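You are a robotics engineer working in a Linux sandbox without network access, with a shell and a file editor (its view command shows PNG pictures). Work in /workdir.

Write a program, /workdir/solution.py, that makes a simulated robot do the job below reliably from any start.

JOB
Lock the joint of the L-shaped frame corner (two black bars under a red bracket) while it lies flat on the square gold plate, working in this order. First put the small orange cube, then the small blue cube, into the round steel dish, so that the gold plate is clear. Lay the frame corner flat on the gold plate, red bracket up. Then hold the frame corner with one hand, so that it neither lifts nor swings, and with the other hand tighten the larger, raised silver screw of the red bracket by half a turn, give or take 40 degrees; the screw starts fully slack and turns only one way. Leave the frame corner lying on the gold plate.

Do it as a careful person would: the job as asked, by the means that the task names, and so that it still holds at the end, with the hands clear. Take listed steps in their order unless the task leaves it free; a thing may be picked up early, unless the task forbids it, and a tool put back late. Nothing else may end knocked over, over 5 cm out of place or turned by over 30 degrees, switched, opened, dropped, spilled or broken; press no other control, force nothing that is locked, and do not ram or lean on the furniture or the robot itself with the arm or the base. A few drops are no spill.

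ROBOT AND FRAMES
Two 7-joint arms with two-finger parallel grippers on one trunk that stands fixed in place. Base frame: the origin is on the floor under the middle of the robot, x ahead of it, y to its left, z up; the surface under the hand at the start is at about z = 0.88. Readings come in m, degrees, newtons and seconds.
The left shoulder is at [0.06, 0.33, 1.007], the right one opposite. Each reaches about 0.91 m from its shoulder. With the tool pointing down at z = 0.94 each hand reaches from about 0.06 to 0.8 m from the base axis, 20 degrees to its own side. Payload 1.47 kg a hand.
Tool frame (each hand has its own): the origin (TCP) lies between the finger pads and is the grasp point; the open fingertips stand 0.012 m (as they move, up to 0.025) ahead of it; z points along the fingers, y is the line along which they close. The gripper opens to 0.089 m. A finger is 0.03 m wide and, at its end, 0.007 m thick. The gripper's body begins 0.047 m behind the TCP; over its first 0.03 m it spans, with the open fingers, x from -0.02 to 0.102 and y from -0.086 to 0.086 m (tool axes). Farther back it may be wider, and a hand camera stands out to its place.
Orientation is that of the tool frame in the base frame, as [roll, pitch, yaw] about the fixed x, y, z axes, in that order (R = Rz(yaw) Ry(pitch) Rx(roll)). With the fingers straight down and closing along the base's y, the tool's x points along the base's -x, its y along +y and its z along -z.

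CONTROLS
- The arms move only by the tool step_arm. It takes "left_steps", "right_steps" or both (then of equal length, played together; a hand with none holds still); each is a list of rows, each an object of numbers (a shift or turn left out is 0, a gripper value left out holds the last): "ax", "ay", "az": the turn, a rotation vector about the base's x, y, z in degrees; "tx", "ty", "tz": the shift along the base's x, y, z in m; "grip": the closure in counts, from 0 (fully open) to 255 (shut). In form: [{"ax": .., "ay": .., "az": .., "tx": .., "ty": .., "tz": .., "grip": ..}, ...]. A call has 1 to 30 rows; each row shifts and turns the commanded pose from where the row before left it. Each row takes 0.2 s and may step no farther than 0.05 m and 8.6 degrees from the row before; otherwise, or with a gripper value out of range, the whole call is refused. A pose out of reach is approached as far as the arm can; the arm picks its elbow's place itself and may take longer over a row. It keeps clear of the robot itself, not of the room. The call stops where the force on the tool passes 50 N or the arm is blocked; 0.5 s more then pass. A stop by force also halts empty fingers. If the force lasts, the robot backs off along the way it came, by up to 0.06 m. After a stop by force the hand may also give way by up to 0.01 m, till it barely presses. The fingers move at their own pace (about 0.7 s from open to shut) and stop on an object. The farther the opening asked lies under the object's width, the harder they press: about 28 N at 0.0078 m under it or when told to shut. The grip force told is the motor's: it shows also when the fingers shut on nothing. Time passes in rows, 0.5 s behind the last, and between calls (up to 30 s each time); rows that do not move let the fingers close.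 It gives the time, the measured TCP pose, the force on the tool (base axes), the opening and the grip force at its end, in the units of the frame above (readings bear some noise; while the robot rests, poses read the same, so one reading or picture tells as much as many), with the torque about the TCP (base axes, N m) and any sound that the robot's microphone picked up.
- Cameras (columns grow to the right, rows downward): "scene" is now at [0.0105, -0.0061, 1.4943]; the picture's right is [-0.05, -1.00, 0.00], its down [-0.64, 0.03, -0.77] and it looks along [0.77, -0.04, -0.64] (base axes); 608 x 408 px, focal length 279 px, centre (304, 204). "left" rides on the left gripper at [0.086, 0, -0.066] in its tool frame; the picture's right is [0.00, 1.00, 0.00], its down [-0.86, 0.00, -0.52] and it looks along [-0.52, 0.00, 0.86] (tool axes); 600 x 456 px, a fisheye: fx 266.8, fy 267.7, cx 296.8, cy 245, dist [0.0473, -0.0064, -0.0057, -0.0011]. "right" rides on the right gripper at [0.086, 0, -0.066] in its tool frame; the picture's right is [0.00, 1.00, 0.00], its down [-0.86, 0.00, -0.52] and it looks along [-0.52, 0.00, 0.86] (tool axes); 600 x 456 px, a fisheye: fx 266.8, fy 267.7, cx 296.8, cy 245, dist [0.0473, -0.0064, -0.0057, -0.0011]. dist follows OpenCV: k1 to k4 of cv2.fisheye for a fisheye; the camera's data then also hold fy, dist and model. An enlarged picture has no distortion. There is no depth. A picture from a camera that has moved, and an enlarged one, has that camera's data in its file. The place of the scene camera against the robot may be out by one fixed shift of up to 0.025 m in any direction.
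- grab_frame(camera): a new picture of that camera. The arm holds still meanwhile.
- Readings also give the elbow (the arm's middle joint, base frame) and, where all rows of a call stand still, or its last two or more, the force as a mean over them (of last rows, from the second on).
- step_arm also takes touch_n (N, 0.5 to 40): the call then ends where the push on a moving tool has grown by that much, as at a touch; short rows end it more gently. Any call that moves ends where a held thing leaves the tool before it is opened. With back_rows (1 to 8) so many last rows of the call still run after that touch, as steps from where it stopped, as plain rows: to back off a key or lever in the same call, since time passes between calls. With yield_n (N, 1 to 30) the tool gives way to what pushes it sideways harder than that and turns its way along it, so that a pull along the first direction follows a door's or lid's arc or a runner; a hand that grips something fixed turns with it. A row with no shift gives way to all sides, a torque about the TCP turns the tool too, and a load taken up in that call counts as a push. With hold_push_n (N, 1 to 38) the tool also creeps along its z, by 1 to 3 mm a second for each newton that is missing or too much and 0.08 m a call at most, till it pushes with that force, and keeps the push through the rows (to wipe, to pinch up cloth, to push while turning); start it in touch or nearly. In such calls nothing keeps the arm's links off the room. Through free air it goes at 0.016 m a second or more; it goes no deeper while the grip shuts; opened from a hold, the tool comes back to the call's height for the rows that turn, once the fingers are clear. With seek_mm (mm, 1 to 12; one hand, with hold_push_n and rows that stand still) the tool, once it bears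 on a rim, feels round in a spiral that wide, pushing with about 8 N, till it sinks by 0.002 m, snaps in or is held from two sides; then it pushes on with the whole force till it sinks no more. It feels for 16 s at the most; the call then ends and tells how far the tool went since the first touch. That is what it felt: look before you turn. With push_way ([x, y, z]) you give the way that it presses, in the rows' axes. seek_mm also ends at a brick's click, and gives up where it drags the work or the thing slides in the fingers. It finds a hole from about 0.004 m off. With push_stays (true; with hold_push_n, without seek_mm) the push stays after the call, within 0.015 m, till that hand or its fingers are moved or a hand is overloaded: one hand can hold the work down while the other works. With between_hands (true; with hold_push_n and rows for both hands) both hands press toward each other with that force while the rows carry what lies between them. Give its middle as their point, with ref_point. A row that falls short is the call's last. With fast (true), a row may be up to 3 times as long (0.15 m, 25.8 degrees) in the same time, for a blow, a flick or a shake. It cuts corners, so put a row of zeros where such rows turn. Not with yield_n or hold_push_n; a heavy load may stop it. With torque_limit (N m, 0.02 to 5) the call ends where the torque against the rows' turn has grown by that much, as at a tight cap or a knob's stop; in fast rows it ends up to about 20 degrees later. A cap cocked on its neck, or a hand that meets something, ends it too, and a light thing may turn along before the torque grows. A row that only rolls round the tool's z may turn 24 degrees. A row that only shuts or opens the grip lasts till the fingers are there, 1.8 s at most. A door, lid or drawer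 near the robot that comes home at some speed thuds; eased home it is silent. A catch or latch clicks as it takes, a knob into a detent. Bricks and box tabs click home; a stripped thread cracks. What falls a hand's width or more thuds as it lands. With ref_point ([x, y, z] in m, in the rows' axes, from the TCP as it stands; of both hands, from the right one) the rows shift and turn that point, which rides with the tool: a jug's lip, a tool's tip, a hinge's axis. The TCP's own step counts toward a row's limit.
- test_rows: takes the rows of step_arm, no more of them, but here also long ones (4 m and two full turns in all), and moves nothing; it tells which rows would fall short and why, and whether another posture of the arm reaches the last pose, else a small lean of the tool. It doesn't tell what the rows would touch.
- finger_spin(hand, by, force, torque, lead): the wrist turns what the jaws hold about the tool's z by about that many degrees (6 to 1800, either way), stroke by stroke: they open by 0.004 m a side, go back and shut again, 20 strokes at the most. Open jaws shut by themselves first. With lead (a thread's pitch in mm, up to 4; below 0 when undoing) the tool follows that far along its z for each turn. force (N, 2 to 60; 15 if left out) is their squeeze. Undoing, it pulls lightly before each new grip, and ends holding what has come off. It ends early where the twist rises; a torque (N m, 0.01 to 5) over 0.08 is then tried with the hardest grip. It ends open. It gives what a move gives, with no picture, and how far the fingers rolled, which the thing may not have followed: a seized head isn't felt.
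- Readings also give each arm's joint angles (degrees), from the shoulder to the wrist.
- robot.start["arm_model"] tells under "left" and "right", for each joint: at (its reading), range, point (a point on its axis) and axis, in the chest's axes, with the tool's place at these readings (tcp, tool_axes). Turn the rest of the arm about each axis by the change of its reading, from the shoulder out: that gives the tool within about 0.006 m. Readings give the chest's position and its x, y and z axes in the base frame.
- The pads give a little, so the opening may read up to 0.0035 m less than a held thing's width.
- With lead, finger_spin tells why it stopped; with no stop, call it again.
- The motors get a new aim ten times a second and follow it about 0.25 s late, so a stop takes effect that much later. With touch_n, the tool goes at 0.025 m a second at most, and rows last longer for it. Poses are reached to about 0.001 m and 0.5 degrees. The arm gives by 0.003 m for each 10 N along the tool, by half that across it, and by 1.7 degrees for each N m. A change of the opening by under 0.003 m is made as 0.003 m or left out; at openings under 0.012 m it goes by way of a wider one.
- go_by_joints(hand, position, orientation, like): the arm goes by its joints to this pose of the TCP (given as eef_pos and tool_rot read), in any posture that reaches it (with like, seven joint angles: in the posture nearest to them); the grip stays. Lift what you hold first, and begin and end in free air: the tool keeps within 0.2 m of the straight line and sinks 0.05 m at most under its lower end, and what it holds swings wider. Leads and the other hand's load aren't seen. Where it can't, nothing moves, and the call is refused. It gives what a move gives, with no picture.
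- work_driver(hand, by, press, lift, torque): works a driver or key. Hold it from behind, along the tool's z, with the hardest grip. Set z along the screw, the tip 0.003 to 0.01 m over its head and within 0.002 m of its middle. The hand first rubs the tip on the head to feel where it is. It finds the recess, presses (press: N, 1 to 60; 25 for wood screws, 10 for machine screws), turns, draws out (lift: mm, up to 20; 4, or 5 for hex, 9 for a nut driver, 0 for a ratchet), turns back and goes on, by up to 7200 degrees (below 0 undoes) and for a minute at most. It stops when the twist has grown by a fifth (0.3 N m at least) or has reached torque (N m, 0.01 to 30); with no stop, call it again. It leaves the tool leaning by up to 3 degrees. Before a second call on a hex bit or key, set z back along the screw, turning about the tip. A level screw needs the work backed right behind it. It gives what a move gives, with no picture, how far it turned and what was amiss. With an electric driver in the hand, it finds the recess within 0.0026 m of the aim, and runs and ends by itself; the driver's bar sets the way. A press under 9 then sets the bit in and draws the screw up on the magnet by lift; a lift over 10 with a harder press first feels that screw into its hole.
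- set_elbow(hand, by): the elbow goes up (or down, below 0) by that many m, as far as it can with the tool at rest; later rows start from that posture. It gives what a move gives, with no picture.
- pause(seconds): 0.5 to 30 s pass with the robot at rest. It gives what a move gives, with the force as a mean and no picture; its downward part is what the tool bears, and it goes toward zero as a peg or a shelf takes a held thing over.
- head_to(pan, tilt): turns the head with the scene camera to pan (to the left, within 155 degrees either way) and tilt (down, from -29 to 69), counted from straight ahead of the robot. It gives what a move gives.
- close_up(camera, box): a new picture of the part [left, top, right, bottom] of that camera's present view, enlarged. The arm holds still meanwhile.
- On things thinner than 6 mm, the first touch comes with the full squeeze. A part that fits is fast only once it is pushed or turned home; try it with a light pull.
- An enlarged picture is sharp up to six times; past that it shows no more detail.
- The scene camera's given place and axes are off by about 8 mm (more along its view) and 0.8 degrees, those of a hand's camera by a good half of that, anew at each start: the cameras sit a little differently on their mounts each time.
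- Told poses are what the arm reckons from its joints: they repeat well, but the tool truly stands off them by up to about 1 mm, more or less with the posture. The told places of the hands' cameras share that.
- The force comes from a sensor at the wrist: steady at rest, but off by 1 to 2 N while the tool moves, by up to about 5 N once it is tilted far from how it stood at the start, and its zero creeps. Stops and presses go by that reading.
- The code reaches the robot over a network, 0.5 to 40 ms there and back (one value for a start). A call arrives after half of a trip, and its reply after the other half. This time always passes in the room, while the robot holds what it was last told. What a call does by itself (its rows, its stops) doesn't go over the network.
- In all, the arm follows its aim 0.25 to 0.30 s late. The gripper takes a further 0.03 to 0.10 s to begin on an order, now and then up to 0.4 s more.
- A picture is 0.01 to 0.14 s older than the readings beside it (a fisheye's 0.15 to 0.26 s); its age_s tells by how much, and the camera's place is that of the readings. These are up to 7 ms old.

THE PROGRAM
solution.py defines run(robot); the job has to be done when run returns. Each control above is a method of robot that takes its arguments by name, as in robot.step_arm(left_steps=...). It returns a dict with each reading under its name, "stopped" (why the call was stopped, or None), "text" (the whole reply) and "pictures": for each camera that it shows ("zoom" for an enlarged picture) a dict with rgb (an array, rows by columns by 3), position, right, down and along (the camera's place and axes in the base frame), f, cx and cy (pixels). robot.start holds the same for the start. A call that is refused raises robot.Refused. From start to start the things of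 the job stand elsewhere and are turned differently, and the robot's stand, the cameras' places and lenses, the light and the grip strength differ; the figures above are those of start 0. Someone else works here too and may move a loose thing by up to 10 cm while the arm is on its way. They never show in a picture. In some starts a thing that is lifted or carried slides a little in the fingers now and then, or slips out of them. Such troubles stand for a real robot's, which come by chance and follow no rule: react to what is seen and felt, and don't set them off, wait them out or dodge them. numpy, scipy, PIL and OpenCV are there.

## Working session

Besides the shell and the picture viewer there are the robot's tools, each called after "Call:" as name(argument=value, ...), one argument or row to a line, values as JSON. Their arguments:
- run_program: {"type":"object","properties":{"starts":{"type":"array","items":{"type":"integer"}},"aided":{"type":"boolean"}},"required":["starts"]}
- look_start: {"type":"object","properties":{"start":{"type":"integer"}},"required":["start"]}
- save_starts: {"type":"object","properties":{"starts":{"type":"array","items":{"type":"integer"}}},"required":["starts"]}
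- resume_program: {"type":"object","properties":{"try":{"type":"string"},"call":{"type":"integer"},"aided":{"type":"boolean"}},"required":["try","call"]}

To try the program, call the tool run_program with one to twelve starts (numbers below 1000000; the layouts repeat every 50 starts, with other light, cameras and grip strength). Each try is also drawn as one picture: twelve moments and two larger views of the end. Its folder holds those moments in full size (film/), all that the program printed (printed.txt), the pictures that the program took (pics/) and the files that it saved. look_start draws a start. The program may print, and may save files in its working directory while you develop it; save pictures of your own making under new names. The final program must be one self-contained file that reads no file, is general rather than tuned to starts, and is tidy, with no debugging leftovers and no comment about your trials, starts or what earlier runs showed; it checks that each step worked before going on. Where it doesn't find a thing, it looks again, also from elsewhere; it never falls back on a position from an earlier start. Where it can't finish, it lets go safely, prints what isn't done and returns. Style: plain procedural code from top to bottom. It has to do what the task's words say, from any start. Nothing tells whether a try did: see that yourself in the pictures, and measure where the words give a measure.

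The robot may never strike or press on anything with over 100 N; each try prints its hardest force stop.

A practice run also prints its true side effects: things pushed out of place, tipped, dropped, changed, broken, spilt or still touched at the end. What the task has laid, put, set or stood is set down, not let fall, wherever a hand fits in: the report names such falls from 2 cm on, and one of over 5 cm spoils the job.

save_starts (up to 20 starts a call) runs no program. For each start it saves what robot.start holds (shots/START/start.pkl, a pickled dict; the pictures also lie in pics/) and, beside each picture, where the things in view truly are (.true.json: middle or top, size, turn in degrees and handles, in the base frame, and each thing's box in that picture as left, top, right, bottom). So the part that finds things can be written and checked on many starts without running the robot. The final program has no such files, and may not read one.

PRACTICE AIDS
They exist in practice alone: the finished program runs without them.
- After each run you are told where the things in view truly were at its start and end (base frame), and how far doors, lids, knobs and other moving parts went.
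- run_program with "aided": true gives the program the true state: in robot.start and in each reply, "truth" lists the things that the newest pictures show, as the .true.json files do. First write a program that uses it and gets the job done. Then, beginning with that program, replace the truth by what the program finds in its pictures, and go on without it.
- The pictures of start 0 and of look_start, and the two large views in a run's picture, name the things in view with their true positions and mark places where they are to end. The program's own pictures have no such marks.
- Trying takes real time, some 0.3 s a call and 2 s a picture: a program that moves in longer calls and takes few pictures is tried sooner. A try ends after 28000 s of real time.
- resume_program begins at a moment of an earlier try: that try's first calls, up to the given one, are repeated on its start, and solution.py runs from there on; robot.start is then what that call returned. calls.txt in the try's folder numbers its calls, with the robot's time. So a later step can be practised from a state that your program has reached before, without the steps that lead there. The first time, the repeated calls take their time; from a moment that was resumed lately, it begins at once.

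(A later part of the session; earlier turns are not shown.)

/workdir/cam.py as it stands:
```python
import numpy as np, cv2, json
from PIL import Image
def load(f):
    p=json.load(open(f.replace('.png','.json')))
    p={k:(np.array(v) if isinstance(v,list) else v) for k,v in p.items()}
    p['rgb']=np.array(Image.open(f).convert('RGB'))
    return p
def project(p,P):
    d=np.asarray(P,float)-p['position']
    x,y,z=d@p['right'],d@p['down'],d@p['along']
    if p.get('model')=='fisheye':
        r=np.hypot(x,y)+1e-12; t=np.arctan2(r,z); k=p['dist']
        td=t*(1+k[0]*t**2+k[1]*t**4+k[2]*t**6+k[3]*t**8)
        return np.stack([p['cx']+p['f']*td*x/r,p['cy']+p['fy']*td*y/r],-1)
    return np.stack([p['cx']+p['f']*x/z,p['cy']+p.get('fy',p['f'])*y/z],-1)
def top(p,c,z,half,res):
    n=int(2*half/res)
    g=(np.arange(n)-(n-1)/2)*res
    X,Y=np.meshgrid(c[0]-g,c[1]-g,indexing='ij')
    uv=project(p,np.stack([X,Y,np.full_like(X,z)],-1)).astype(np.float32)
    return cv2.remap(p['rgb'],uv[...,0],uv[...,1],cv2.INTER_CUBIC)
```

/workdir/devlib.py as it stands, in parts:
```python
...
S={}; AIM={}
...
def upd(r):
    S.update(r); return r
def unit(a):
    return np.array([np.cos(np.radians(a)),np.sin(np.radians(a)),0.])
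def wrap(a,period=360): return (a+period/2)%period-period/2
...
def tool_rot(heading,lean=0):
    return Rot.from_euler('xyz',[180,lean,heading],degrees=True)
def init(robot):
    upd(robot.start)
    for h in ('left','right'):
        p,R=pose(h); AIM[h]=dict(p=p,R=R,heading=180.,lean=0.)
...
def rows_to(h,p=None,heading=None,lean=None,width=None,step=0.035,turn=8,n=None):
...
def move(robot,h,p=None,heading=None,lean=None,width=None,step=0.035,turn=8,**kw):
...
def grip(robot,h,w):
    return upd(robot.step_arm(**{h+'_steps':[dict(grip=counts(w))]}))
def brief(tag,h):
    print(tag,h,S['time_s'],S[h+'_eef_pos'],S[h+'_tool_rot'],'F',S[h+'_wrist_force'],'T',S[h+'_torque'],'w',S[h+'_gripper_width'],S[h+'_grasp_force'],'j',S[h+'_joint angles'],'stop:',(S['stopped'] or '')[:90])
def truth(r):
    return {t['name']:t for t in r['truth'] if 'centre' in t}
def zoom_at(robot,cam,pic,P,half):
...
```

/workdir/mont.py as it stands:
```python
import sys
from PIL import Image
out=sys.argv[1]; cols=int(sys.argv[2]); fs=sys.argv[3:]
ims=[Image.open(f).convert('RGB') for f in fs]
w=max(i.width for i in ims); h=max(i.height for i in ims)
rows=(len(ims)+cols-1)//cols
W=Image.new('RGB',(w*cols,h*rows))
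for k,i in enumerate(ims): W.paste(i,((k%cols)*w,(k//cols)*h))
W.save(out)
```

View /workdir/pics/a.png

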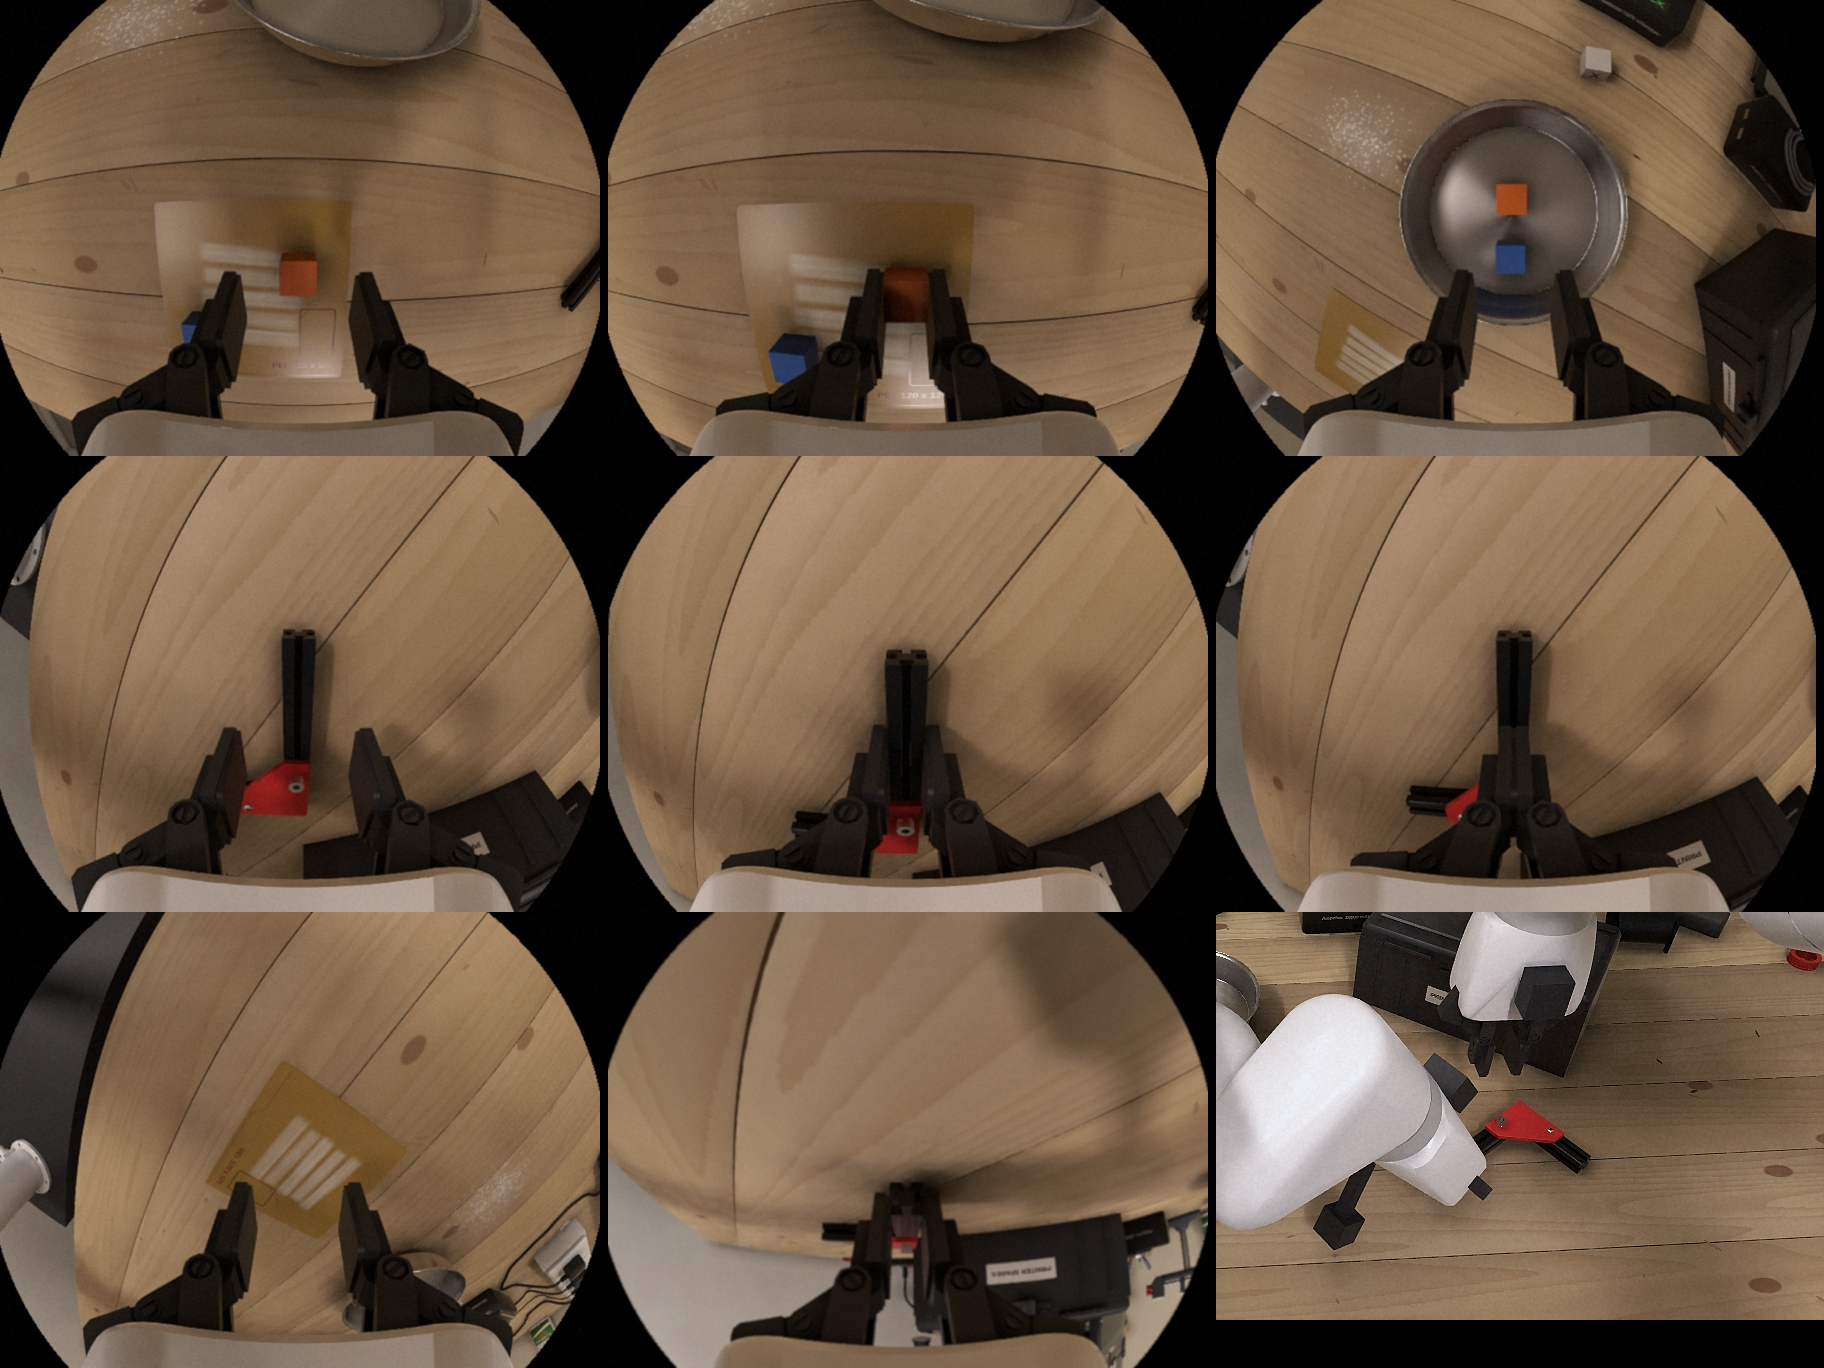

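```bash
cd /workdir; cat > exp.py <<'E'
PARK={'left':[0.30,0.33,1.12],'right':[0.30,-0.33,1.12]}
def see(robot,cam): return truth(robot.grab_frame(camera=cam))
def run(robot):
    init(robot)
    T=truth(robot.start)
    move(robot,'left',PARK['left'],heading=270)
    h='right'
    for rep in range(3):
        for it in range(2):
            f=T['frame corner']; yaw=f['yaw']; c=np.array(f['centre'])
            g=c+unit(yaw)*0.010-unit(yaw+90)*0.0315
            hd=wrap(yaw-55)+55; fin=180
            if not -60<hd<170: hd=wrap(yaw+180-55)+55; fin=0
            move(robot,h,[g[0],g[1],0.88+0.0255+[0.05,0.03][it]],heading=hd,width=0.05)
            T.update(see(robot,h))
        g[2]=0.88+0.0255+0.002
        move(robot,h,g,step=0.006,touch_n=5)
        grip(robot,h,0); brief('grip',h)
        for dz in [0.004,0.01,0.02]:
            move(robot,h,g+[0,0,dz]); brief('lift',h)
        upd(robot.pause(seconds=1)); brief('rest',h); T.update(see(robot,h)); print(T['frame corner'])
        move(robot,h,g-[0,0,0.003],step=0.003,touch_n=3); brief('set',h)
        grip(robot,h,0.04)
        move(robot,h,g+[0,0,0.05]); T.update(see(robot,h)); print(T['frame corner'])
E
cat devlib.py exp.py > solution.py
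```

```text
(no output)
```

Call:
run_program(
  starts=[0,1,4],
  aided=true,
)

```text
start 0: the program ran to its end; ended at 45 s after 46 calls; force stops 0; side effects: none; picture: runs/005_start0/film.png
truly, at the start (base frame, m): orange test cube middle [0.47, 0.02, 0.891], turned -90.0 degrees; steel parts dish middle [0.653, -0.011, 0.901], turned 167.0 degrees; blue test cube middle [0.43, 0.08, 0.891], turned -90.0 degrees; frame corner middle [0.441, -0.29, 0.889], turned 124.0 degrees; gold build plate top [0.45, 0.05, 0.881], turned -90.0 degrees; gold build plate middle [0.45, 0.05, 0.881], turned -90.0 degrees; spares case latch middle [0.606, -0.28, 0.965], slid to 0.0 (shut 0.0, open 0.026); spares case lid middle [0.666, -0.323, 0.977], turned to -0.0 degrees (shut 0.0, open 96.0); spares case middle [0.664, -0.321, 0.924], turned -125.0 degrees
truly, at the end (base frame, m): orange test cube middle [0.47, 0.02, 0.891], turned -90.0 degrees; steel parts dish middle [0.653, -0.011, 0.901], turned 167.0 degrees; blue test cube middle [0.43, 0.08, 0.891], turned -90.0 degrees; frame corner middle [0.443, -0.289, 0.889], turned 124.0 degrees; gold build plate top [0.45, 0.05, 0.881], turned -90.0 degrees; frame corner screw middle [0.482, -0.29, 0.902], turned to 0.0 degrees (shut 0.0, open 1440.0); spares case latch middle [0.606, -0.28, 0.965], slid to 0.0 (shut 0.0, open 0.026); spares case lid middle [0.666, -0.323, 0.977], turned to -0.0 degrees (shut 0.0, open 96.0); spares case middle [0.664, -0.321, 0.924], turned -125.0 degrees; gold build plate middle [0.45, 0.05, 0.881], turned -90.0 degrees; braided cable middle [0.834, -0.217, 0.931]; power bank middle [0.832, -0.202, 0.904], turned -90.0 degrees; glass wash jar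 middle [0.59, 0.47, 0.925], turned -90.0 degrees; printer door middle [0.793, -0.471, 1.053], turned to 57.1 degrees (shut 0.0, open 100.0); white test cube middle [0.788, -0.01, 0.89], turned -65.0 degrees; black fan duct middle [0.766, -0.547, 0.902], turned -99.0 degrees
truly, parts that move: spares case latch slides from 0 (shut) to 26 (open) mm: 0 at the start, 0 to 0 on the way, 0 at the end; spares case lid turns from 0 (shut) to 96 (open) degrees: -0 at the start, -0 to -0 on the way, -0 at the end; printer door turns from 0 (shut) to 100 (open) degrees: 57.1 at the start, 57.1 to 57.1 on the way, 57.1 at the end; printer menu dial turns from 0 (shut) to 240 (open) degrees: 0 at the start, 0 to 0 on the way, 0 at the end; frame corner screw turns from 0 (shut) to 1440 (open) degrees: 0 at the start, 0 to 0 on the way, 0 at the end
2, -107.7] stop: 
lift right 24.1 [0.4625, -0.2644, 0.9176] [179.9, -0.3, 124.0] F [0.3, 0.3, -0.8] T [-0.01, 0.04, 0.0] w 0.0152 27.5 j [54.9, -11.6, -44.3, 134.3, -9.6, 54.4, -107.2] stop: 
lift right 24.9 [0.4627, -0.2642, 0.9277] [179.9, -0.2, 124.0] F [0.0, 0.5, -0.8] T [-0.03, 0.0, -0.01] w 0.0152 27.4 j [54.6, -12.5, -43.6, 133.3, -10.1, 56.3, -106.7] stop: 
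rest right 26.4 [0.4626, -0.2642, 0.9274] [180.0, -0.2, 124.0] F [0.1, 0.4, -1.0] T [-0.02, 0.02, -0.01] w 0.0152 27.5 j [54.6, -12.5, -43.7, 133.3, -10.1, 56.3, -106.7] stop: 
{'name': 'frame corner', 'centre': [0.442, -0.289, 0.91], 'size': [0.12, 0.078, 0.019], 'yaw': 124.0, 'tilt': 0, 'foot_top_z': [0.9, 0.919]}
set right 28.8 [0.4634, -0.2644, 0.9068] [180.0, -0.2, 124.0] F [-0.4, 0.1, 0.8] T [-0.12, 0.0, -0.02] w 0.0148 28.3 j [54.7, -10.1, -44.5, 135.2, -8.6, 52.5, -108.1] stop: stopped in row 8 (right hand): the force on the tool changed by as much as was asked; the 
{'name': 'frame corner', 'centre': [0.443, -0.289, 0.889], 'size': [0.12, 0.078, 0.019], 'yaw': 124.0, 'tilt': 0, 'foot_top_z': [0.88, 0.899]}
grip right 36.2 [0.463, -0.2623, 0.9074] [179.9, -0.2, 124.0] F [0.0, 0.5, 0.4] T [-0.14, 0.02, 0.0] w 0.0152 27.6 j [53.8, -10.0, -43.3, 135.1, -8.3, 52.5, -108.0] stop: 
lift right 37.0 [0.4627, -0.2626, 0.911] [179.9, -0.3, 124.0] F [0.0, 0.3, -0.8] T [0.0, 0.01, 0.0] w 0.0152 27.7 j [53.6, -10.5, -43.1, 134.9, -8.6, 53.2, -107.8] stop: 
lift right 37.8 [0.4624, -0.2629, 0.9173] [179.9, -0.3, 124.0] F [0.1, 0.3, -0.7] T [0.0, 0.03, -0.01] w 0.0152 28.1 j [53.5, -11.2, -42.8, 134.4, -9.0, 54.3, -107.5] stop: 
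lift right 38.6 [0.4623, -0.2625, 0.9282] [-179.9, 0.1, 124.0] F [0.1, 0.4, -0.7] T [-0.02, 0.02, 0.0] w 0.0152 28.3 j [53.2, -12.2, -41.9, 133.3, -9.9, 56.3, -106.5] stop: 
rest right 40.1 [0.4624, -0.2628, 0.928] [-179.9, 0.1, 124.0] F [0.4, 0.3, -1.0] T [-0.01, 0.07, 0.0] w 0.0152 27.6 j [53.2, -12.2, -41.9, 133.3, -9.9, 56.3, -106.6] stop: 
{'name': 'frame corner', 'centre': [0.443, -0.289, 0.91], 'size': [0.12, 0.078, 0.019], 'yaw': 124.0, 'tilt': 0, 'foot_top_z': [0.9, 0.92]}
set right 42.5 [0.463, -0.2628, 0.9076] [-179.9, 0.0, 124.0] F [-0.1, 0.3, 0.5] T [0.02, 0.01, 0.0] w 0.0148 27.8 j [53.2, -9.9, -42.7, 135.1, -8.4, 52.5, -107.9] stop: stopped in row 8 (right hand): the force on the tool changed by as much as was asked; the 
{'name': 'frame corner', 'centre': [0.443, -0.289, 0.889], 'size': [0.12, 0.078, 0.019], 'yaw': 124.0, 'tilt': 0, 'foot_top_z': [0.88, 0.899]}

start 1: the program ran to its end; ended at 45 s after 46 calls; force stops 0; side effects: none; picture: runs/005_start1/film.png
truly, at the start (base frame, m): orange test cube middle [0.47, -0.03, 0.891], turned -90.0 degrees; steel parts dish middle [0.621, -0.079, 0.901], turned -27.0 degrees; blue test cube middle [0.43, 0.03, 0.891], turned -90.0 degrees; frame corner middle [0.356, -0.202, 0.889], turned -155.0 degrees; gold build plate top [0.45, 0.0, 0.881], turned -90.0 degrees; frame corner screw middle [0.363, -0.165, 0.902], turned to 0.0 degrees (shut 0.0, open 1440.0); spares case latch middle [0.606, -0.33, 0.965], slid to 0.0 (shut 0.0, open 0.026); gold build plate middle [0.45, 0.0, 0.881], turned -90.0 degrees; spares case lid middle [0.666, -0.373, 0.977], turned to -0.0 degrees (shut 0.0, open 96.0); spares case middle [0.664, -0.371, 0.924], turned -125.0 degrees
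truly, at the end (base frame, m): orange test cube middle [0.47, -0.03, 0.891], turned -90.0 degrees; steel parts dish middle [0.621, -0.079, 0.901], turned -27.0 degrees; blue test cube middle [0.43, 0.03, 0.891], turned -90.0 degrees; frame corner middle [0.356, -0.202, 0.889], turned -155.0 degrees; gold build plate top [0.45, 0.0, 0.881], turned -90.0 degrees; frame corner screw middle [0.363, -0.164, 0.902], turned to 0.0 degrees (shut 0.0, open 1440.0); gold build plate middle [0.45, 0.0, 0.881], turned -90.0 degrees; spares case latch middle [0.606, -0.33, 0.965], slid to 0.0 (shut 0.0, open 0.026); glass wash jar middle [0.59, 0.42, 0.925], turned -90.0 degrees; spares case lid middle [0.666, -0.373, 0.977], turned to -0.0 degrees (shut 0.0, open 96.0); spares case middle [0.664, -0.371, 0.924], turned -125.0 degrees
truly, parts that move: frame corner screw turns from 0 (shut) to 1440 (open) degrees: 0 at the start, 0 to 0 on the way, 0 at the end; spares case latch slides from 0 (shut) to 26 (open) mm: 0 at the start, 0 to 0 on the way, 0 at the end; spares case lid turns from 0 (shut) to 96 (open) degrees: -0 at the start, -0 to -0 on the way, -0 at the end
2, 0.11, -0.01] w 0.0147 27.7 j [27.6, -27.1, 1.6, 152.2, 0.6, 55.0, 3.3] stop: 
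lift right 25.7 [0.3343, -0.1777, 0.9179] [179.8, 0.0, 25.3] F [0.2, 0.1, -1.3] T [-0.02, 0.05, 0.0] w 0.0147 28.1 j [27.6, -27.7, 1.6, 151.5, 0.6, 56.3, 3.3] stop: 
lift right 26.5 [0.3336, -0.1779, 0.9275] [179.8, 0.1, 25.3] F [0.2, 0.0, -1.0] T [0.01, 0.04, 0.01] w 0.0147 27.7 j [27.5, -28.6, 1.6, 150.5, 0.6, 58.3, 3.2] stop: 
rest right 28.0 [0.3337, -0.1779, 0.9275] [179.8, 0.1, 25.3] F [0.1, 0.0, -0.9] T [0.0, 0.05, 0.01] w 0.0147 27.6 j [27.5, -28.6, 1.6, 150.5, 0.6, 58.2, 3.2] stop: 
{'name': 'frame corner', 'centre': [0.356, -0.202, 0.909], 'size': [0.12, 0.078, 0.019], 'yaw': -155.0, 'tilt': 0, 'foot_top_z': [0.9, 0.919]}
set right 30.4 [0.3342, -0.1776, 0.9074] [179.8, 0.1, 25.3] F [-0.4, -0.3, 0.7] T [0.04, -0.04, 0.0] w 0.0147 28.5 j [27.4, -26.7, 1.7, 152.6, 0.7, 54.2, 3.2] stop: stopped in row 8 (right hand): the force on the tool changed by as much as was asked; the 
{'name': 'frame corner', 'centre': [0.357, -0.202, 0.889], 'size': [0.12, 0.078, 0.019], 'yaw': -155.0, 'tilt': 0, 'foot_top_z': [0.88, 0.899]}
grip right 36.6 [0.3344, -0.1777, 0.9076] [-179.9, -0.1, 24.8] F [0.5, -0.2, 0.3] T [0.05, 0.05, 0.0] w 0.0147 27.1 j [27.0, -26.8, 1.9, 152.7, 1.2, 54.1, 3.2] stop: 
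lift right 37.4 [0.3343, -0.1779, 0.9114] [-179.9, 0.0, 24.8] F [0.2, 0.1, -1.0] T [-0.02, 0.07, -0.01] w 0.0147 27.9 j [27.0, -27.2, 1.9, 152.3, 1.2, 54.9, 3.2] stop: 
lift right 38.1 [0.3341, -0.1777, 0.9182] [-179.9, -0.1, 24.8] F [0.3, -0.1, -0.8] T [0.02, 0.07, 0.0] w 0.0147 27.8 j [27.0, -27.9, 1.9, 151.6, 1.2, 56.2, 3.2] stop: 
lift right 38.9 [0.334, -0.1777, 0.9276] [-179.9, 0.0, 24.8] F [0.3, -0.2, -1.1] T [0.02, 0.08, 0.0] w 0.0147 27.7 j [27.0, -28.6, 1.9, 150.5, 1.2, 58.2, 3.2] stop: 
rest right 40.4 [0.3341, -0.1778, 0.9275] [-179.9, 0.0, 24.8] F [0.3, -0.1, -1.1] T [0.02, 0.07, 0.01] w 0.0147 28.0 j [27.0, -28.6, 1.9, 150.5, 1.2, 58.1, 3.2] stop: 
{'name': 'frame corner', 'centre': [0.356, -0.202, 0.91], 'size': [0.12, 0.078, 0.019], 'yaw': -155.0, 'tilt': 0, 'foot_top_z': [0.9, 0.919]}
set right 42.7 [0.3348, -0.1777, 0.9072] [-179.9, -0.1, 24.8] F [0.5, 0.0, 0.1] T [0.04, 0.02, 0.0] w 0.0147 27.7 j [26.9, -26.8, 2.0, 152.7, 1.2, 54.0, 3.2] stop: stopped in row 8 (right hand): the force on the tool changed by as much as was asked; the 
{'name': 'frame corner', 'centre': [0.356, -0.202, 0.889], 'size': [0.12, 0.078, 0.019], 'yaw': -155.0, 'tilt': 0, 'foot_top_z': [0.88, 0.899]}

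start 4: the program ran to its end; ended at 46 s after 46 calls; force stops 0; side effects: none; picture: runs/005_start4/film.png
truly, at the start (base frame, m): orange test cube middle [0.47, -0.03, 0.891], turned -90.0 degrees; steel parts dish middle [0.631, -0.03, 0.901], turned 136.0 degrees; blue test cube middle [0.43, 0.03, 0.891], turned -90.0 degrees; frame corner middle [0.428, -0.234, 0.889], turned 21.0 degrees; gold build plate top [0.45, 0.0, 0.881], turned -90.0 degrees; frame corner screw middle [0.418, -0.271, 0.902], turned to -0.0 degrees (shut 0.0, open 1440.0); gold build plate middle [0.45, 0.0, 0.881], turned -90.0 degrees; spares case latch middle [0.606, -0.33, 0.965], slid to 0.0 (shut 0.0, open 0.026); spares case lid middle [0.666, -0.373, 0.977], turned to -0.0 degrees (shut 0.0, open 96.0)
truly, at the end (base frame, m): orange test cube middle [0.47, -0.03, 0.891], turned -90.0 degrees; steel parts dish middle [0.631, -0.03, 0.901], turned 136.0 degrees; blue test cube middle [0.43, 0.03, 0.891], turned -90.0 degrees; frame corner middle [0.429, -0.234, 0.889], turned 21.0 degrees; gold build plate top [0.45, 0.0, 0.881], turned -90.0 degrees; frame corner screw middle [0.42, -0.271, 0.902], turned to 0.0 degrees (shut 0.0, open 1440.0); spares case latch middle [0.606, -0.33, 0.965], slid to 0.0 (shut 0.0, open 0.026); spares case lid middle [0.666, -0.373, 0.977], turned to -0.0 degrees (shut 0.0, open 96.0); spares case middle [0.664, -0.371, 0.924], turned -125.0 degrees; gold build plate middle [0.45, 0.0, 0.881], turned -90.0 degrees; glass wash jar middle [0.59, 0.42, 0.925], turned -90.0 degrees; braided cable middle [0.834, -0.267, 0.931]; power bank middle [0.832, -0.252, 0.904], turned -90.0 degrees; white test cube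 middle [0.788, -0.06, 0.89], turned -65.0 degrees; printer door middle [0.793, -0.521, 1.053], turned to 57.1 degrees (shut 0.0, open 100.0)
truly, parts that move: frame corner screw turns from 0 (shut) to 1440 (open) degrees: -0 at the start, -0 to -0 on the way, 0 at the end; spares case latch slides from 0 (shut) to 26 (open) mm: 0 at the start, 0 to 0 on the way, 0 at the end; spares case lid turns from 0 (shut) to 96 (open) degrees: -0 at the start, -0 to -0 on the way, -0 at the end; printer door turns from 0 (shut) to 100 (open) degrees: 57.1 at the start, 57.1 to 57.1 on the way, 57.1 at the end
7.2, 137.8, -4.1, 52.7, -7.1] stop: 
lift right 26.1 [0.4481, -0.2594, 0.918] [179.9, -0.1, 20.7] F [-0.4, -0.3, -1.2] T [0.04, -0.09, 0.0] w 0.0152 22.3 j [27.9, -11.4, -17.0, 137.2, -4.3, 53.8, -7.0] stop: 
lift right 26.9 [0.448, -0.2596, 0.9274] [179.9, 0.0, 20.7] F [-0.1, 0.1, -1.1] T [-0.01, -0.05, 0.0] w 0.0152 21.8 j [27.8, -12.2, -16.8, 136.2, -4.4, 55.6, -6.9] stop: 
rest right 28.4 [0.448, -0.2597, 0.9272] [179.9, 0.0, 20.7] F [-0.1, -0.2, -1.3] T [0.04, -0.05, 0.0] w 0.0148 21.7 j [27.8, -12.2, -16.9, 136.2, -4.4, 55.6, -6.9] stop: 
{'name': 'frame corner', 'centre': [0.428, -0.234, 0.909], 'size': [0.12, 0.078, 0.019], 'yaw': 21.0, 'tilt': 0, 'foot_top_z': [0.9, 0.919]}
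set right 30.8 [0.4484, -0.2597, 0.9075] [179.9, 0.0, 20.7] F [-0.8, -0.1, 0.0] T [0.01, -0.13, 0.0] w 0.0148 21.6 j [27.7, -10.4, -17.0, 138.0, -4.0, 52.0, -7.3] stop: stopped in row 8 (right hand): the force on the tool changed by as much as was asked; the 
{'name': 'frame corner', 'centre': [0.428, -0.234, 0.889], 'size': [0.12, 0.078, 0.019], 'yaw': 21.0, 'tilt': 0, 'foot_top_z': [0.88, 0.899]}
grip right 37.7 [0.448, -0.26, 0.9074] [-180.0, 0.1, 21.2] F [-0.1, -0.1, -0.1] T [0.0, -0.05, 0.01] w 0.0148 21.7 j [27.1, -10.3, -16.5, 137.9, -3.7, 52.1, -8.0] stop: 
lift right 38.5 [0.4479, -0.2601, 0.9112] [-180.0, 0.1, 21.2] F [0.0, 0.1, -1.2] T [-0.01, -0.03, 0.0] w 0.0148 21.6 j [27.0, -10.7, -16.4, 137.7, -3.7, 52.7, -8.0] stop: 
lift right 39.3 [0.4489, -0.2601, 0.9172] [-180.0, 0.1, 21.2] F [0.0, 0.2, -1.3] T [-0.03, -0.02, 0.0] w 0.0148 21.6 j [27.0, -11.1, -16.3, 136.9, -3.8, 53.8, -7.9] stop: 
lift right 40.0 [0.4482, -0.2603, 0.9275] [-179.9, 0.0, 21.2] F [0.0, -0.3, -1.2] T [0.05, -0.04, 0.0] w 0.0148 21.8 j [26.9, -12.1, -16.1, 136.1, -4.0, 55.6, -7.8] stop: 
rest right 41.5 [0.4483, -0.2602, 0.9274] [-180.0, 0.0, 21.2] F [0.1, -0.4, -1.3] T [0.05, -0.01, -0.01] w 0.0148 22.0 j [26.9, -12.1, -16.1, 136.1, -4.0, 55.6, -7.8] stop: 
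{'name': 'frame corner', 'centre': [0.428, -0.234, 0.909], 'size': [0.12, 0.078, 0.019], 'yaw': 21.0, 'tilt': 0, 'foot_top_z': [0.9, 0.919]}
set right 44.0 [0.4488, -0.2601, 0.9072] [-180.0, 0.1, 21.2] F [-0.2, -0.3, -0.6] T [0.06, -0.11, 0.01] w 0.0148 22.2 j [26.8, -10.2, -16.2, 137.9, -3.6, 52.0, -8.1] stop: stopped in row 8 (right hand): the force on the tool changed by as much as was asked; the 
{'name': 'frame corner', 'centre': [0.429, -0.234, 0.889], 'size': [0.12, 0.078, 0.019], 'yaw': 21.0, 'tilt': 0, 'foot_top_z': [0.88, 0.899]}
```

```bash
cd /workdir; for s in 0 1 4; do echo start $s; grep "^grip\|^rest\|SHORT" runs/005_start$s/printed.txt | cut -c1-135; done; python3 -c "
from cam import *
P='runs/004_start0/pics/'
ims=[top(load(P+f),(0.45,0.05),0.881,0.15,0.001) for f in ['004_scene.png','006_right.png','023_right.png','039_right.png','043_right.png','067_right.png','071_left.png','089_scene.png']]
for i in ims: cv2.rectangle(i,(89,89),(211,211),(0,255,0),1)
Image.fromarray(np.vstack([np.hstack(ims[:4]),np.hstack(ims[4:])])).save('pics/a.png')
"
```

```text
start 0
grip right 9.0 [0.4625, -0.264, 0.9077] [180.0, -0.1, 124.0] F [0.2, 0.1, 0.0] T [0.04, 0.02, 0.0] w 0.0152 28.5 j [54.2, -10.3, -43.9,
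rest right 12.9 [0.4616, -0.2643, 0.9272] [180.0, -0.2, 124.0] F [-0.1, 0.2, -1.0] T [0.01, -0.02, -0.01] w 0.0152 28.1 j [56.1, -13.1,
grip right 22.4 [0.463, -0.2644, 0.907] [180.0, -0.2, 124.0] F [-0.2, 0.4, 0.2] T [-0.07, 0.04, -0.02] w 0.0152 27.9 j [55.2, -10.2, -4
rest right 26.4 [0.4626, -0.2642, 0.9274] [180.0, -0.2, 124.0] F [0.1, 0.4, -1.0] T [-0.02, 0.02, -0.01] w 0.0152 27.5 j [54.6, -12.5, 
grip right 36.2 [0.463, -0.2623, 0.9074] [179.9, -0.2, 124.0] F [0.0, 0.5, 0.4] T [-0.14, 0.02, 0.0] w 0.0152 27.6 j [53.8, -10.0, -43.
rest right 40.1 [0.4624, -0.2628, 0.928] [-179.9, 0.1, 124.0] F [0.4, 0.3, -1.0] T [-0.01, 0.07, 0.0] w 0.0152 27.6 j [53.2, -12.2, -41
start 1
grip right 11.2 [0.3335, -0.1781, 0.9079] [-179.8, 0.1, 24.8] F [0.1, 0.0, 0.1] T [0.02, 0.03, 0.01] w 0.0152 27.7 j [28.1, -26.9, 0.9,
rest right 14.9 [0.3331, -0.1778, 0.9275] [-179.8, 0.2, 24.8] F [0.3, 0.0, -1.1] T [-0.01, 0.08, 0.01] w 0.0147 27.7 j [28.0, -28.6, 0.
grip right 24.2 [0.3337, -0.1779, 0.9078] [179.7, 0.0, 25.3] F [0.4, 0.2, 0.3] T [-0.02, 0.02, -0.01] w 0.0147 28.0 j [27.6, -26.9, 1.6
rest right 28.0 [0.3337, -0.1779, 0.9275] [179.8, 0.1, 25.3] F [0.1, 0.0, -0.9] T [0.0, 0.05, 0.01] w 0.0147 27.6 j [27.5, -28.6, 1.6, 
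grip right 36.6 [0.3344, -0.1777, 0.9076] [-179.9, -0.1, 24.8] F [0.5, -0.2, 0.3] T [0.05, 0.05, 0.0] w 0.0147 27.1 j [27.0, -26.8, 1.9
rest right 40.4 [0.3341, -0.1778, 0.9275] [-179.9, 0.0, 24.8] F [0.3, -0.1, -1.1] T [0.02, 0.07, 0.01] w 0.0147 28.0 j [27.0, -28.6, 1.
start 4
grip right 11.2 [0.4485, -0.2594, 0.9072] [179.9, 0.1, 21.2] F [-0.5, 0.0, 0.4] T [0.01, 0.07, 0.01] w 0.0152 22.3 j [29.1, -10.3, -18.
rest right 15.1 [0.4484, -0.2596, 0.9272] [179.9, 0.1, 21.2] F [0.1, 0.1, -1.1] T [-0.02, -0.02, 0.01] w 0.0148 21.8 j [28.9, -12.1, -1
grip right 24.6 [0.4479, -0.2596, 0.9074] [179.9, 0.0, 20.7] F [-0.2, -0.2, -0.3] T [0.05, -0.08, 0.01] w 0.0152 21.9 j [28.0, -10.5, -
rest right 28.4 [0.448, -0.2597, 0.9272] [179.9, 0.0, 20.7] F [-0.1, -0.2, -1.3] T [0.04, -0.05, 0.0] w 0.0148 21.7 j [27.8, -12.2, -16
grip right 37.7 [0.448, -0.26, 0.9074] [-180.0, 0.1, 21.2] F [-0.1, -0.1, -0.1] T [0.0, -0.05, 0.01] w 0.0148 21.7 j [27.1, -10.3, -16.
rest right 41.5 [0.4483, -0.2602, 0.9274] [-180.0, 0.0, 21.2] F [0.1, -0.4, -1.3] T [0.05, -0.01, -0.01] w 0.0148 22.0 j [26.9, -12.1, 
```

View /workdir/pics/a.png

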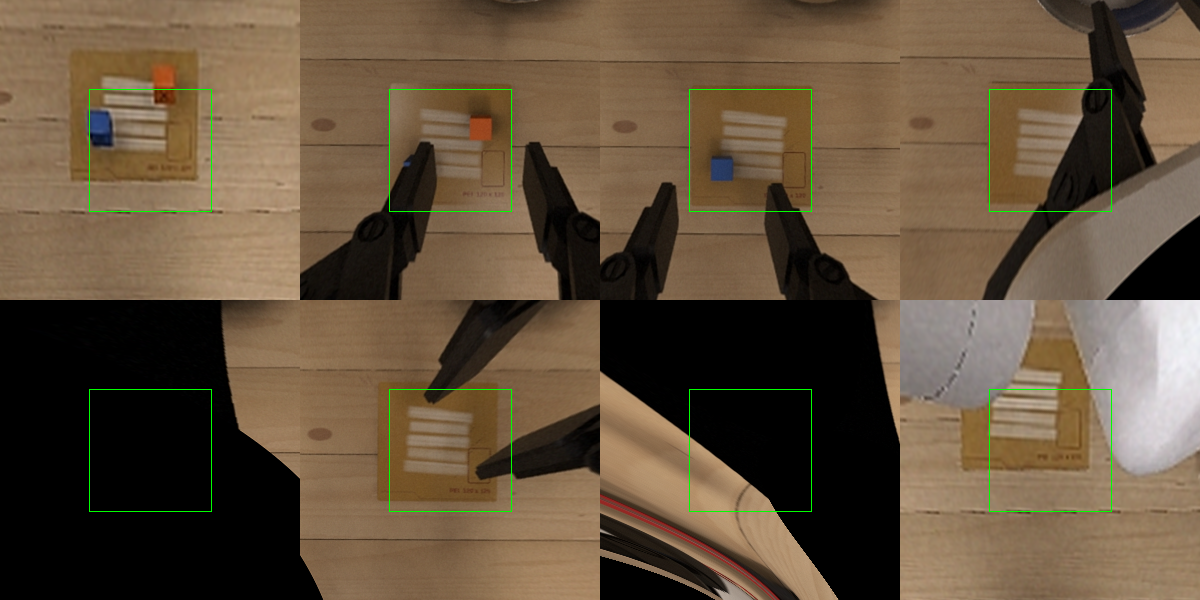

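```bash
cd /workdir; cat > exp.py <<'E'
SH={'left':np.array([0.06,0.33,0]),'right':np.array([0.06,-0.33,0])}
PARK={'left':[0.30,0.33,1.12],'right':[0.30,-0.33,1.12]}
def see(robot,cam): return truth(robot.grab_frame(camera=cam))
def run(robot):
    init(robot)
    T=truth(robot.start)
    move(robot,'right',PARK['right'],heading=90)
    move(robot,'left',PARK['left'],heading=270)
    T.update(see(robot,'scene'))
    dish=np.array(T['steel parts dish']['centre'])
    h='left' if dish[1]>0 else 'right'
    H0=360 if h=='left' else 0
    for k,name in enumerate(['orange test cube','blue test cube']):
      for rep in range(3):
        for it in range(2):
            c=np.array(T[name]['centre'])
            z=tool_rot(H0,-20).apply([0,0,1])
            g=c+[0,0,-0.002]-z*0.0255
            move(robot,h,g+[0,0,[0.08,0.03][it]],heading=H0,lean=-20,width=0.05)
            T.update(see(robot,h))
        move(robot,h,g,step=0.006,touch_n=5)
        grip(robot,h,0.0); brief('grip',h)
        move(robot,h,g+[0,0,0.055])
        if S[h+'_gripper_width']<0.01: continue
        T.update(see(robot,h)); dish=np.array(T['steel parts dish']['centre'])
        d=dish-SH[h]; hd=np.degrees(np.arctan2(d[1],d[0]))
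        spot=dish+unit(hd)*(0.01 if k==0 else -0.03)
        z=tool_rot(hd,-20).apply([0,0,1])
        q=np.array([spot[0],spot[1],0.893+0.007])-z*0.0255
        move(robot,h,[q[0],q[1],g[2]+0.055],heading=H0+hd)
        if S[h+'_gripper_width']<0.01: continue
        move(robot,h,q+[0,0,-0.01],step=0.004,touch_n=3)
        grip(robot,h,0.036)
        move(robot,h,q+[0,0,0.07]); T.update(see(robot,h)); print(T[name]); break
    move(robot,h,PARK[h],heading=270 if h=='left' else 90,lean=0)
    h='right'
    for rep in range(3):
        for it in range(3):
            f=T['frame corner']; yaw=f['yaw']; c=np.array(f['centre'])
            g=c+unit(yaw)*0.010-unit(yaw+90)*0.0315
            hd=wrap(yaw-55)+55; fin=180
            if not -60<hd<170: hd=wrap(yaw+180-55)+55; fin=0
            move(robot,h,[g[0],g[1],0.88+0.0255+[0.09,0.04,0.03][it]],heading=hd,width=0.05)
            T.update(see(robot,h))
        g[2]=0.88+0.0255+0.002
        move(robot,h,g,step=0.006,touch_n=5)
        grip(robot,h,0); brief('grip',h)
        move(robot,h,g+[0,0,0.018])
        if S[h+'_gripper_width']<0.01: continue
        pl=np.array(T['gold build plate']['centre'])
        q=pl+unit(180)*0.010-unit(270)*0.0315; q[2]=g[2]+0.001
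        move(robot,h,q+[0,0,0.018],heading=fin); brief('over',h)
        if S[h+'_gripper_width']<0.01: T.update(see(robot,h)); continue
        move(robot,h,q-[0,0,0.01],step=0.003,touch_n=3); brief('set',h)
        grip(robot,h,0.04)
        move(robot,h,q+[0,0,0.08]); T.update(see(robot,h)); print(T['frame corner'],T['frame corner screw'],T['gold build plate'])
        break
    move(robot,h,q+[0.06,-0.15,0.12],heading=0)
    f=T['frame corner']; yaw=f['yaw']%360; c=np.array(f['centre'])
    g=c+unit(yaw)*0.057-unit(yaw+90)*0.0315; g[2]=0.881+0.002+0.015*np.sin(np.radians(35))+0.0255*np.cos(np.radians(35))
    h='left'
    move(robot,h,g+[0,0,0.07],heading=yaw,lean=35,width=0.04); brief('hover',h); see(robot,h)
    move(robot,h,g+[0,0,0.025])
    move(robot,h,g,step=0.005,touch_n=4); brief('down',h)
    grip(robot,h,0); brief('grip',h); T.update(see(robot,h)); print(T['frame corner'],T['frame corner screw'])
    s=np.array(T['frame corner screw']['centre'])
    h='right'
    move(robot,h,[s[0]+0.04,s[1],0.96],heading=0,width=0.022); brief('near',h)
    for z in [0.96,0.926]:
      for hd in [0,45,90,-45,-90]:
        rows,_=rows_to(h,[s[0],s[1],z],heading=hd)
        print(z,hd,robot.test_rows(right_steps=rows)['text'][:300])
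    r=robot.grab_frame(camera='scene'); zoom_at(robot,'scene',r['pictures']['scene'],s+[0,0,0.05],70)
    robot.grab_frame(camera='left'); robot.grab_frame(camera='right')
E
cat devlib.py exp.py > solution.py
```

```text
(no output)
```

Call:
run_program(
  starts=[0],
  aided=true,
)

```text
start 0: the program ran to its end; ended at 71 s after 66 calls; force stops 0; side effects: frame corner is still touched; picture: runs/006_start0/film.png
truly, at the start (base frame, m): orange test cube middle [0.47, 0.02, 0.891], turned -90.0 degrees; steel parts dish middle [0.653, -0.011, 0.901], turned 167.0 degrees; blue test cube middle [0.43, 0.08, 0.891], turned -90.0 degrees; frame corner middle [0.441, -0.29, 0.889], turned 124.0 degrees; gold build plate top [0.45, 0.05, 0.881], turned -90.0 degrees; gold build plate middle [0.45, 0.05, 0.881], turned -90.0 degrees; spares case latch middle [0.606, -0.28, 0.965], slid to 0.0 (shut 0.0, open 0.026); spares case lid middle [0.666, -0.323, 0.977], turned to -0.0 degrees (shut 0.0, open 96.0); spares case middle [0.664, -0.321, 0.924], turned -125.0 degrees
truly, at the end (base frame, m): orange test cube middle [0.661, -0.005, 0.904], turned -62.0 degrees; steel parts dish middle [0.653, -0.011, 0.901], turned 167.0 degrees; blue test cube middle [0.626, -0.025, 0.904], turned -62.0 degrees; frame corner middle [0.449, 0.052, 0.891], turned 180.0 degrees; gold build plate top [0.45, 0.05, 0.881], turned -90.0 degrees; frame corner screw middle [0.471, 0.083, 0.903], turned to 0.0 degrees (shut 0.0, open 1440.0); gold build plate middle [0.45, 0.05, 0.881], turned -90.0 degrees; white test cube middle [0.788, -0.01, 0.89], turned -65.0 degrees; filament dryer cord middle [0.859, 0.141, 0.891]; spares case latch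 middle [0.606, -0.28, 0.965], slid to 0.0 (shut 0.0, open 0.026); filament dryer dial middle [0.804, 0.33, 0.923], turned to 0.0 degrees (shut 0.0, open 180.0); glass wash jar middle [0.59, 0.47, 0.925], turned -90.0 degrees; battery charger middle [0.914, -0.01, 0.901], turned -90.0 degrees; power bank middle [0.832, -0.202, 0.904], turned -90.0 degrees; spares case lid middle [0.666, -0.323, 0.977], turned to -0.0 degrees (shut 0.0, open 96.0); spares case middle [0.664, -0.321, 0.924], turned -125.0 degrees
truly, parts that move: spares case latch slides from 0 (shut) to 26 (open) mm: 0 at the start, 0 to 0 on the way, 0 at the end; spares case lid turns from 0 (shut) to 96 (open) degrees: -0 at the start, -0 to -0 on the way, -0 at the end; frame corner screw turns from 0 (shut) to 1440 (open) degrees: 0 at the start, 0 to 0 on the way, 0 at the end; printer door turns from 0 (shut) to 100 (open) degrees: 57.1 at the start, 57.1 to 57.1 on the way, 57.1 at the end; filament dryer dial turns from 0 (shut) to 180 (open) degrees: 0 at the start, 0 to 0 on the way, 0 at the end
cube', 'centre': [0.626, -0.025, 0.904], 'size': [0.02, 0.02, 0.02], 'yaw': -62.0, 'tilt': 0, 'foot_top_z': [0.894, 0.914]}
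grip right 48.0 [0.4609, -0.2652, 0.9073] [-179.9, 0.1, 124.1] F [0.3, 0.5, 0.4] T [-0.05, 0.01, 0.01] w 0.0148 28.1 j [11.9, -7.7, -2.6, 135.7, -0.5, 51.9, -114.5] stop: 
over right 51.4 [0.4393, 0.0815, 0.9258] [-179.8, 0.3, -180.0] F [0.4, 0.3, -1.2] T [-0.02, 0.09, 0.0] w 0.0148 27.9 j [32.5, 19.8, 17.2, 99.2, -7.0, 61.9, -127.9] stop: 
set right 53.6 [0.4393, 0.0818, 0.9084] [-179.9, 0.2, 179.9] F [0.1, 0.4, 0.4] T [-0.03, 0.09, 0.01] w 0.0148 27.8 j [32.4, 20.9, 17.2, 100.7, -7.3, 59.5, -127.6] stop: stopped in row 8 (right hand): the force on the tool changed by as much as was asked; the 
{'name': 'frame corner', 'centre': [0.449, 0.051, 0.891], 'size': [0.12, 0.078, 0.019], 'yaw': 180.0, 'tilt': 0, 'foot_top_z': [0.881, 0.9]} {'name': 'frame corner screw', 'centre': [0.471, 0.082, 0.903], 'moves': 'turns', 'axis': [0.0, 0.0, -1.0], 'pivot': [0.471, 0.082, 0.901], 'now': 0.0, 'shut_open': [0.0, 1440.0]} {'name': 'gold build plate', 'centre': [0.45, 0.05, 0.881], 'size': [0.122, 0.122, 0.001], 'yaw': -90.0, 'tilt': 0, 'foot_top_z': [0.88, 0.881]}
hover left 64.3 [0.3923, 0.0833, 0.9824] [179.8, 34.8, 179.8] F [-0.4, 0.2, -0.1] T [-0.02, -0.07, -0.01] w 0.04 0.0 j [47.8, -26.6, -2.4, 149.1, -42.1, 39.4, -105.7] stop: 
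down left 67.2 [0.3924, 0.0833, 0.9124] [179.9, 34.8, 180.0] F [-0.6, 0.0, -0.1] T [0.01, -0.09, 0.01] w 0.04 0.1 j [42.4, -18.2, -0.1, 153.4, -54.2, 28.4, -92.7] stop: 
grip left 68.5 [0.3924, 0.0833, 0.9123] [179.9, 34.8, 179.9] F [-0.5, 0.2, 0.0] T [0.03, -0.08, 0.02] w 0.0152 27.5 j [42.4, -18.2, -0.1, 153.4, -54.2, 28.4, -92.7] stop: 
{'name': 'frame corner', 'centre': [0.449, 0.052, 0.891], 'size': [0.12, 0.078, 0.019], 'yaw': 180.0, 'tilt': 0, 'foot_top_z': [0.881, 0.9]} {'name': 'frame corner screw', 'centre': [0.471, 0.083, 0.903], 'moves': 'turns', 'axis': [0.0, 0.0, -1.0], 'pivot': [0.471, 0.083, 0.901], 'now': 0.0, 'shut_open': [0.0, 1440.0]}
near right 70.1 [0.5104, 0.0834, 0.9594] [179.8, -0.1, 0.2] F [0.4, 0.6, 0.1] T [-0.08, 0.06, 0.0] w 0.0224 0.1 j [40.8, 28.5, 2.5, 79.7, -1.4, 71.9, 43.2] stop: 
0.96 0 every row is in reach
0.96 45 every row is in reach
0.96 90 every row is in reach
0.96 -45 every row is in reach
0.96 -90 every row is in reach
0.926 0 every row is in reach
0.926 45 every row is in reach
0.926 90 every row is in reach
0.926 -45 every row is in reach
0.926 -90 every row is in reach
```

```bash
cd /workdir; P=runs/006_start0/pics; python3 mont.py pics/a.png 3 $(ls $P/*.png | tail -6); tail -18 runs/006_start0/calls.txt
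```

```text
49 67.2 s step_arm
50 68.5 s step_arm
51 68.5 s grab_frame
52 70.1 s step_arm
53 70.1 s test_rows
54 70.2 s test_rows
55 70.2 s test_rows
56 70.2 s test_rows
57 70.2 s test_rows
58 70.3 s test_rows
59 70.3 s test_rows
60 70.3 s test_rows
61 70.3 s test_rows
62 70.4 s test_rows
63 70.4 s grab_frame
64 70.4 s close_up
65 70.5 s grab_frame
66 70.5 s grab_frame
```

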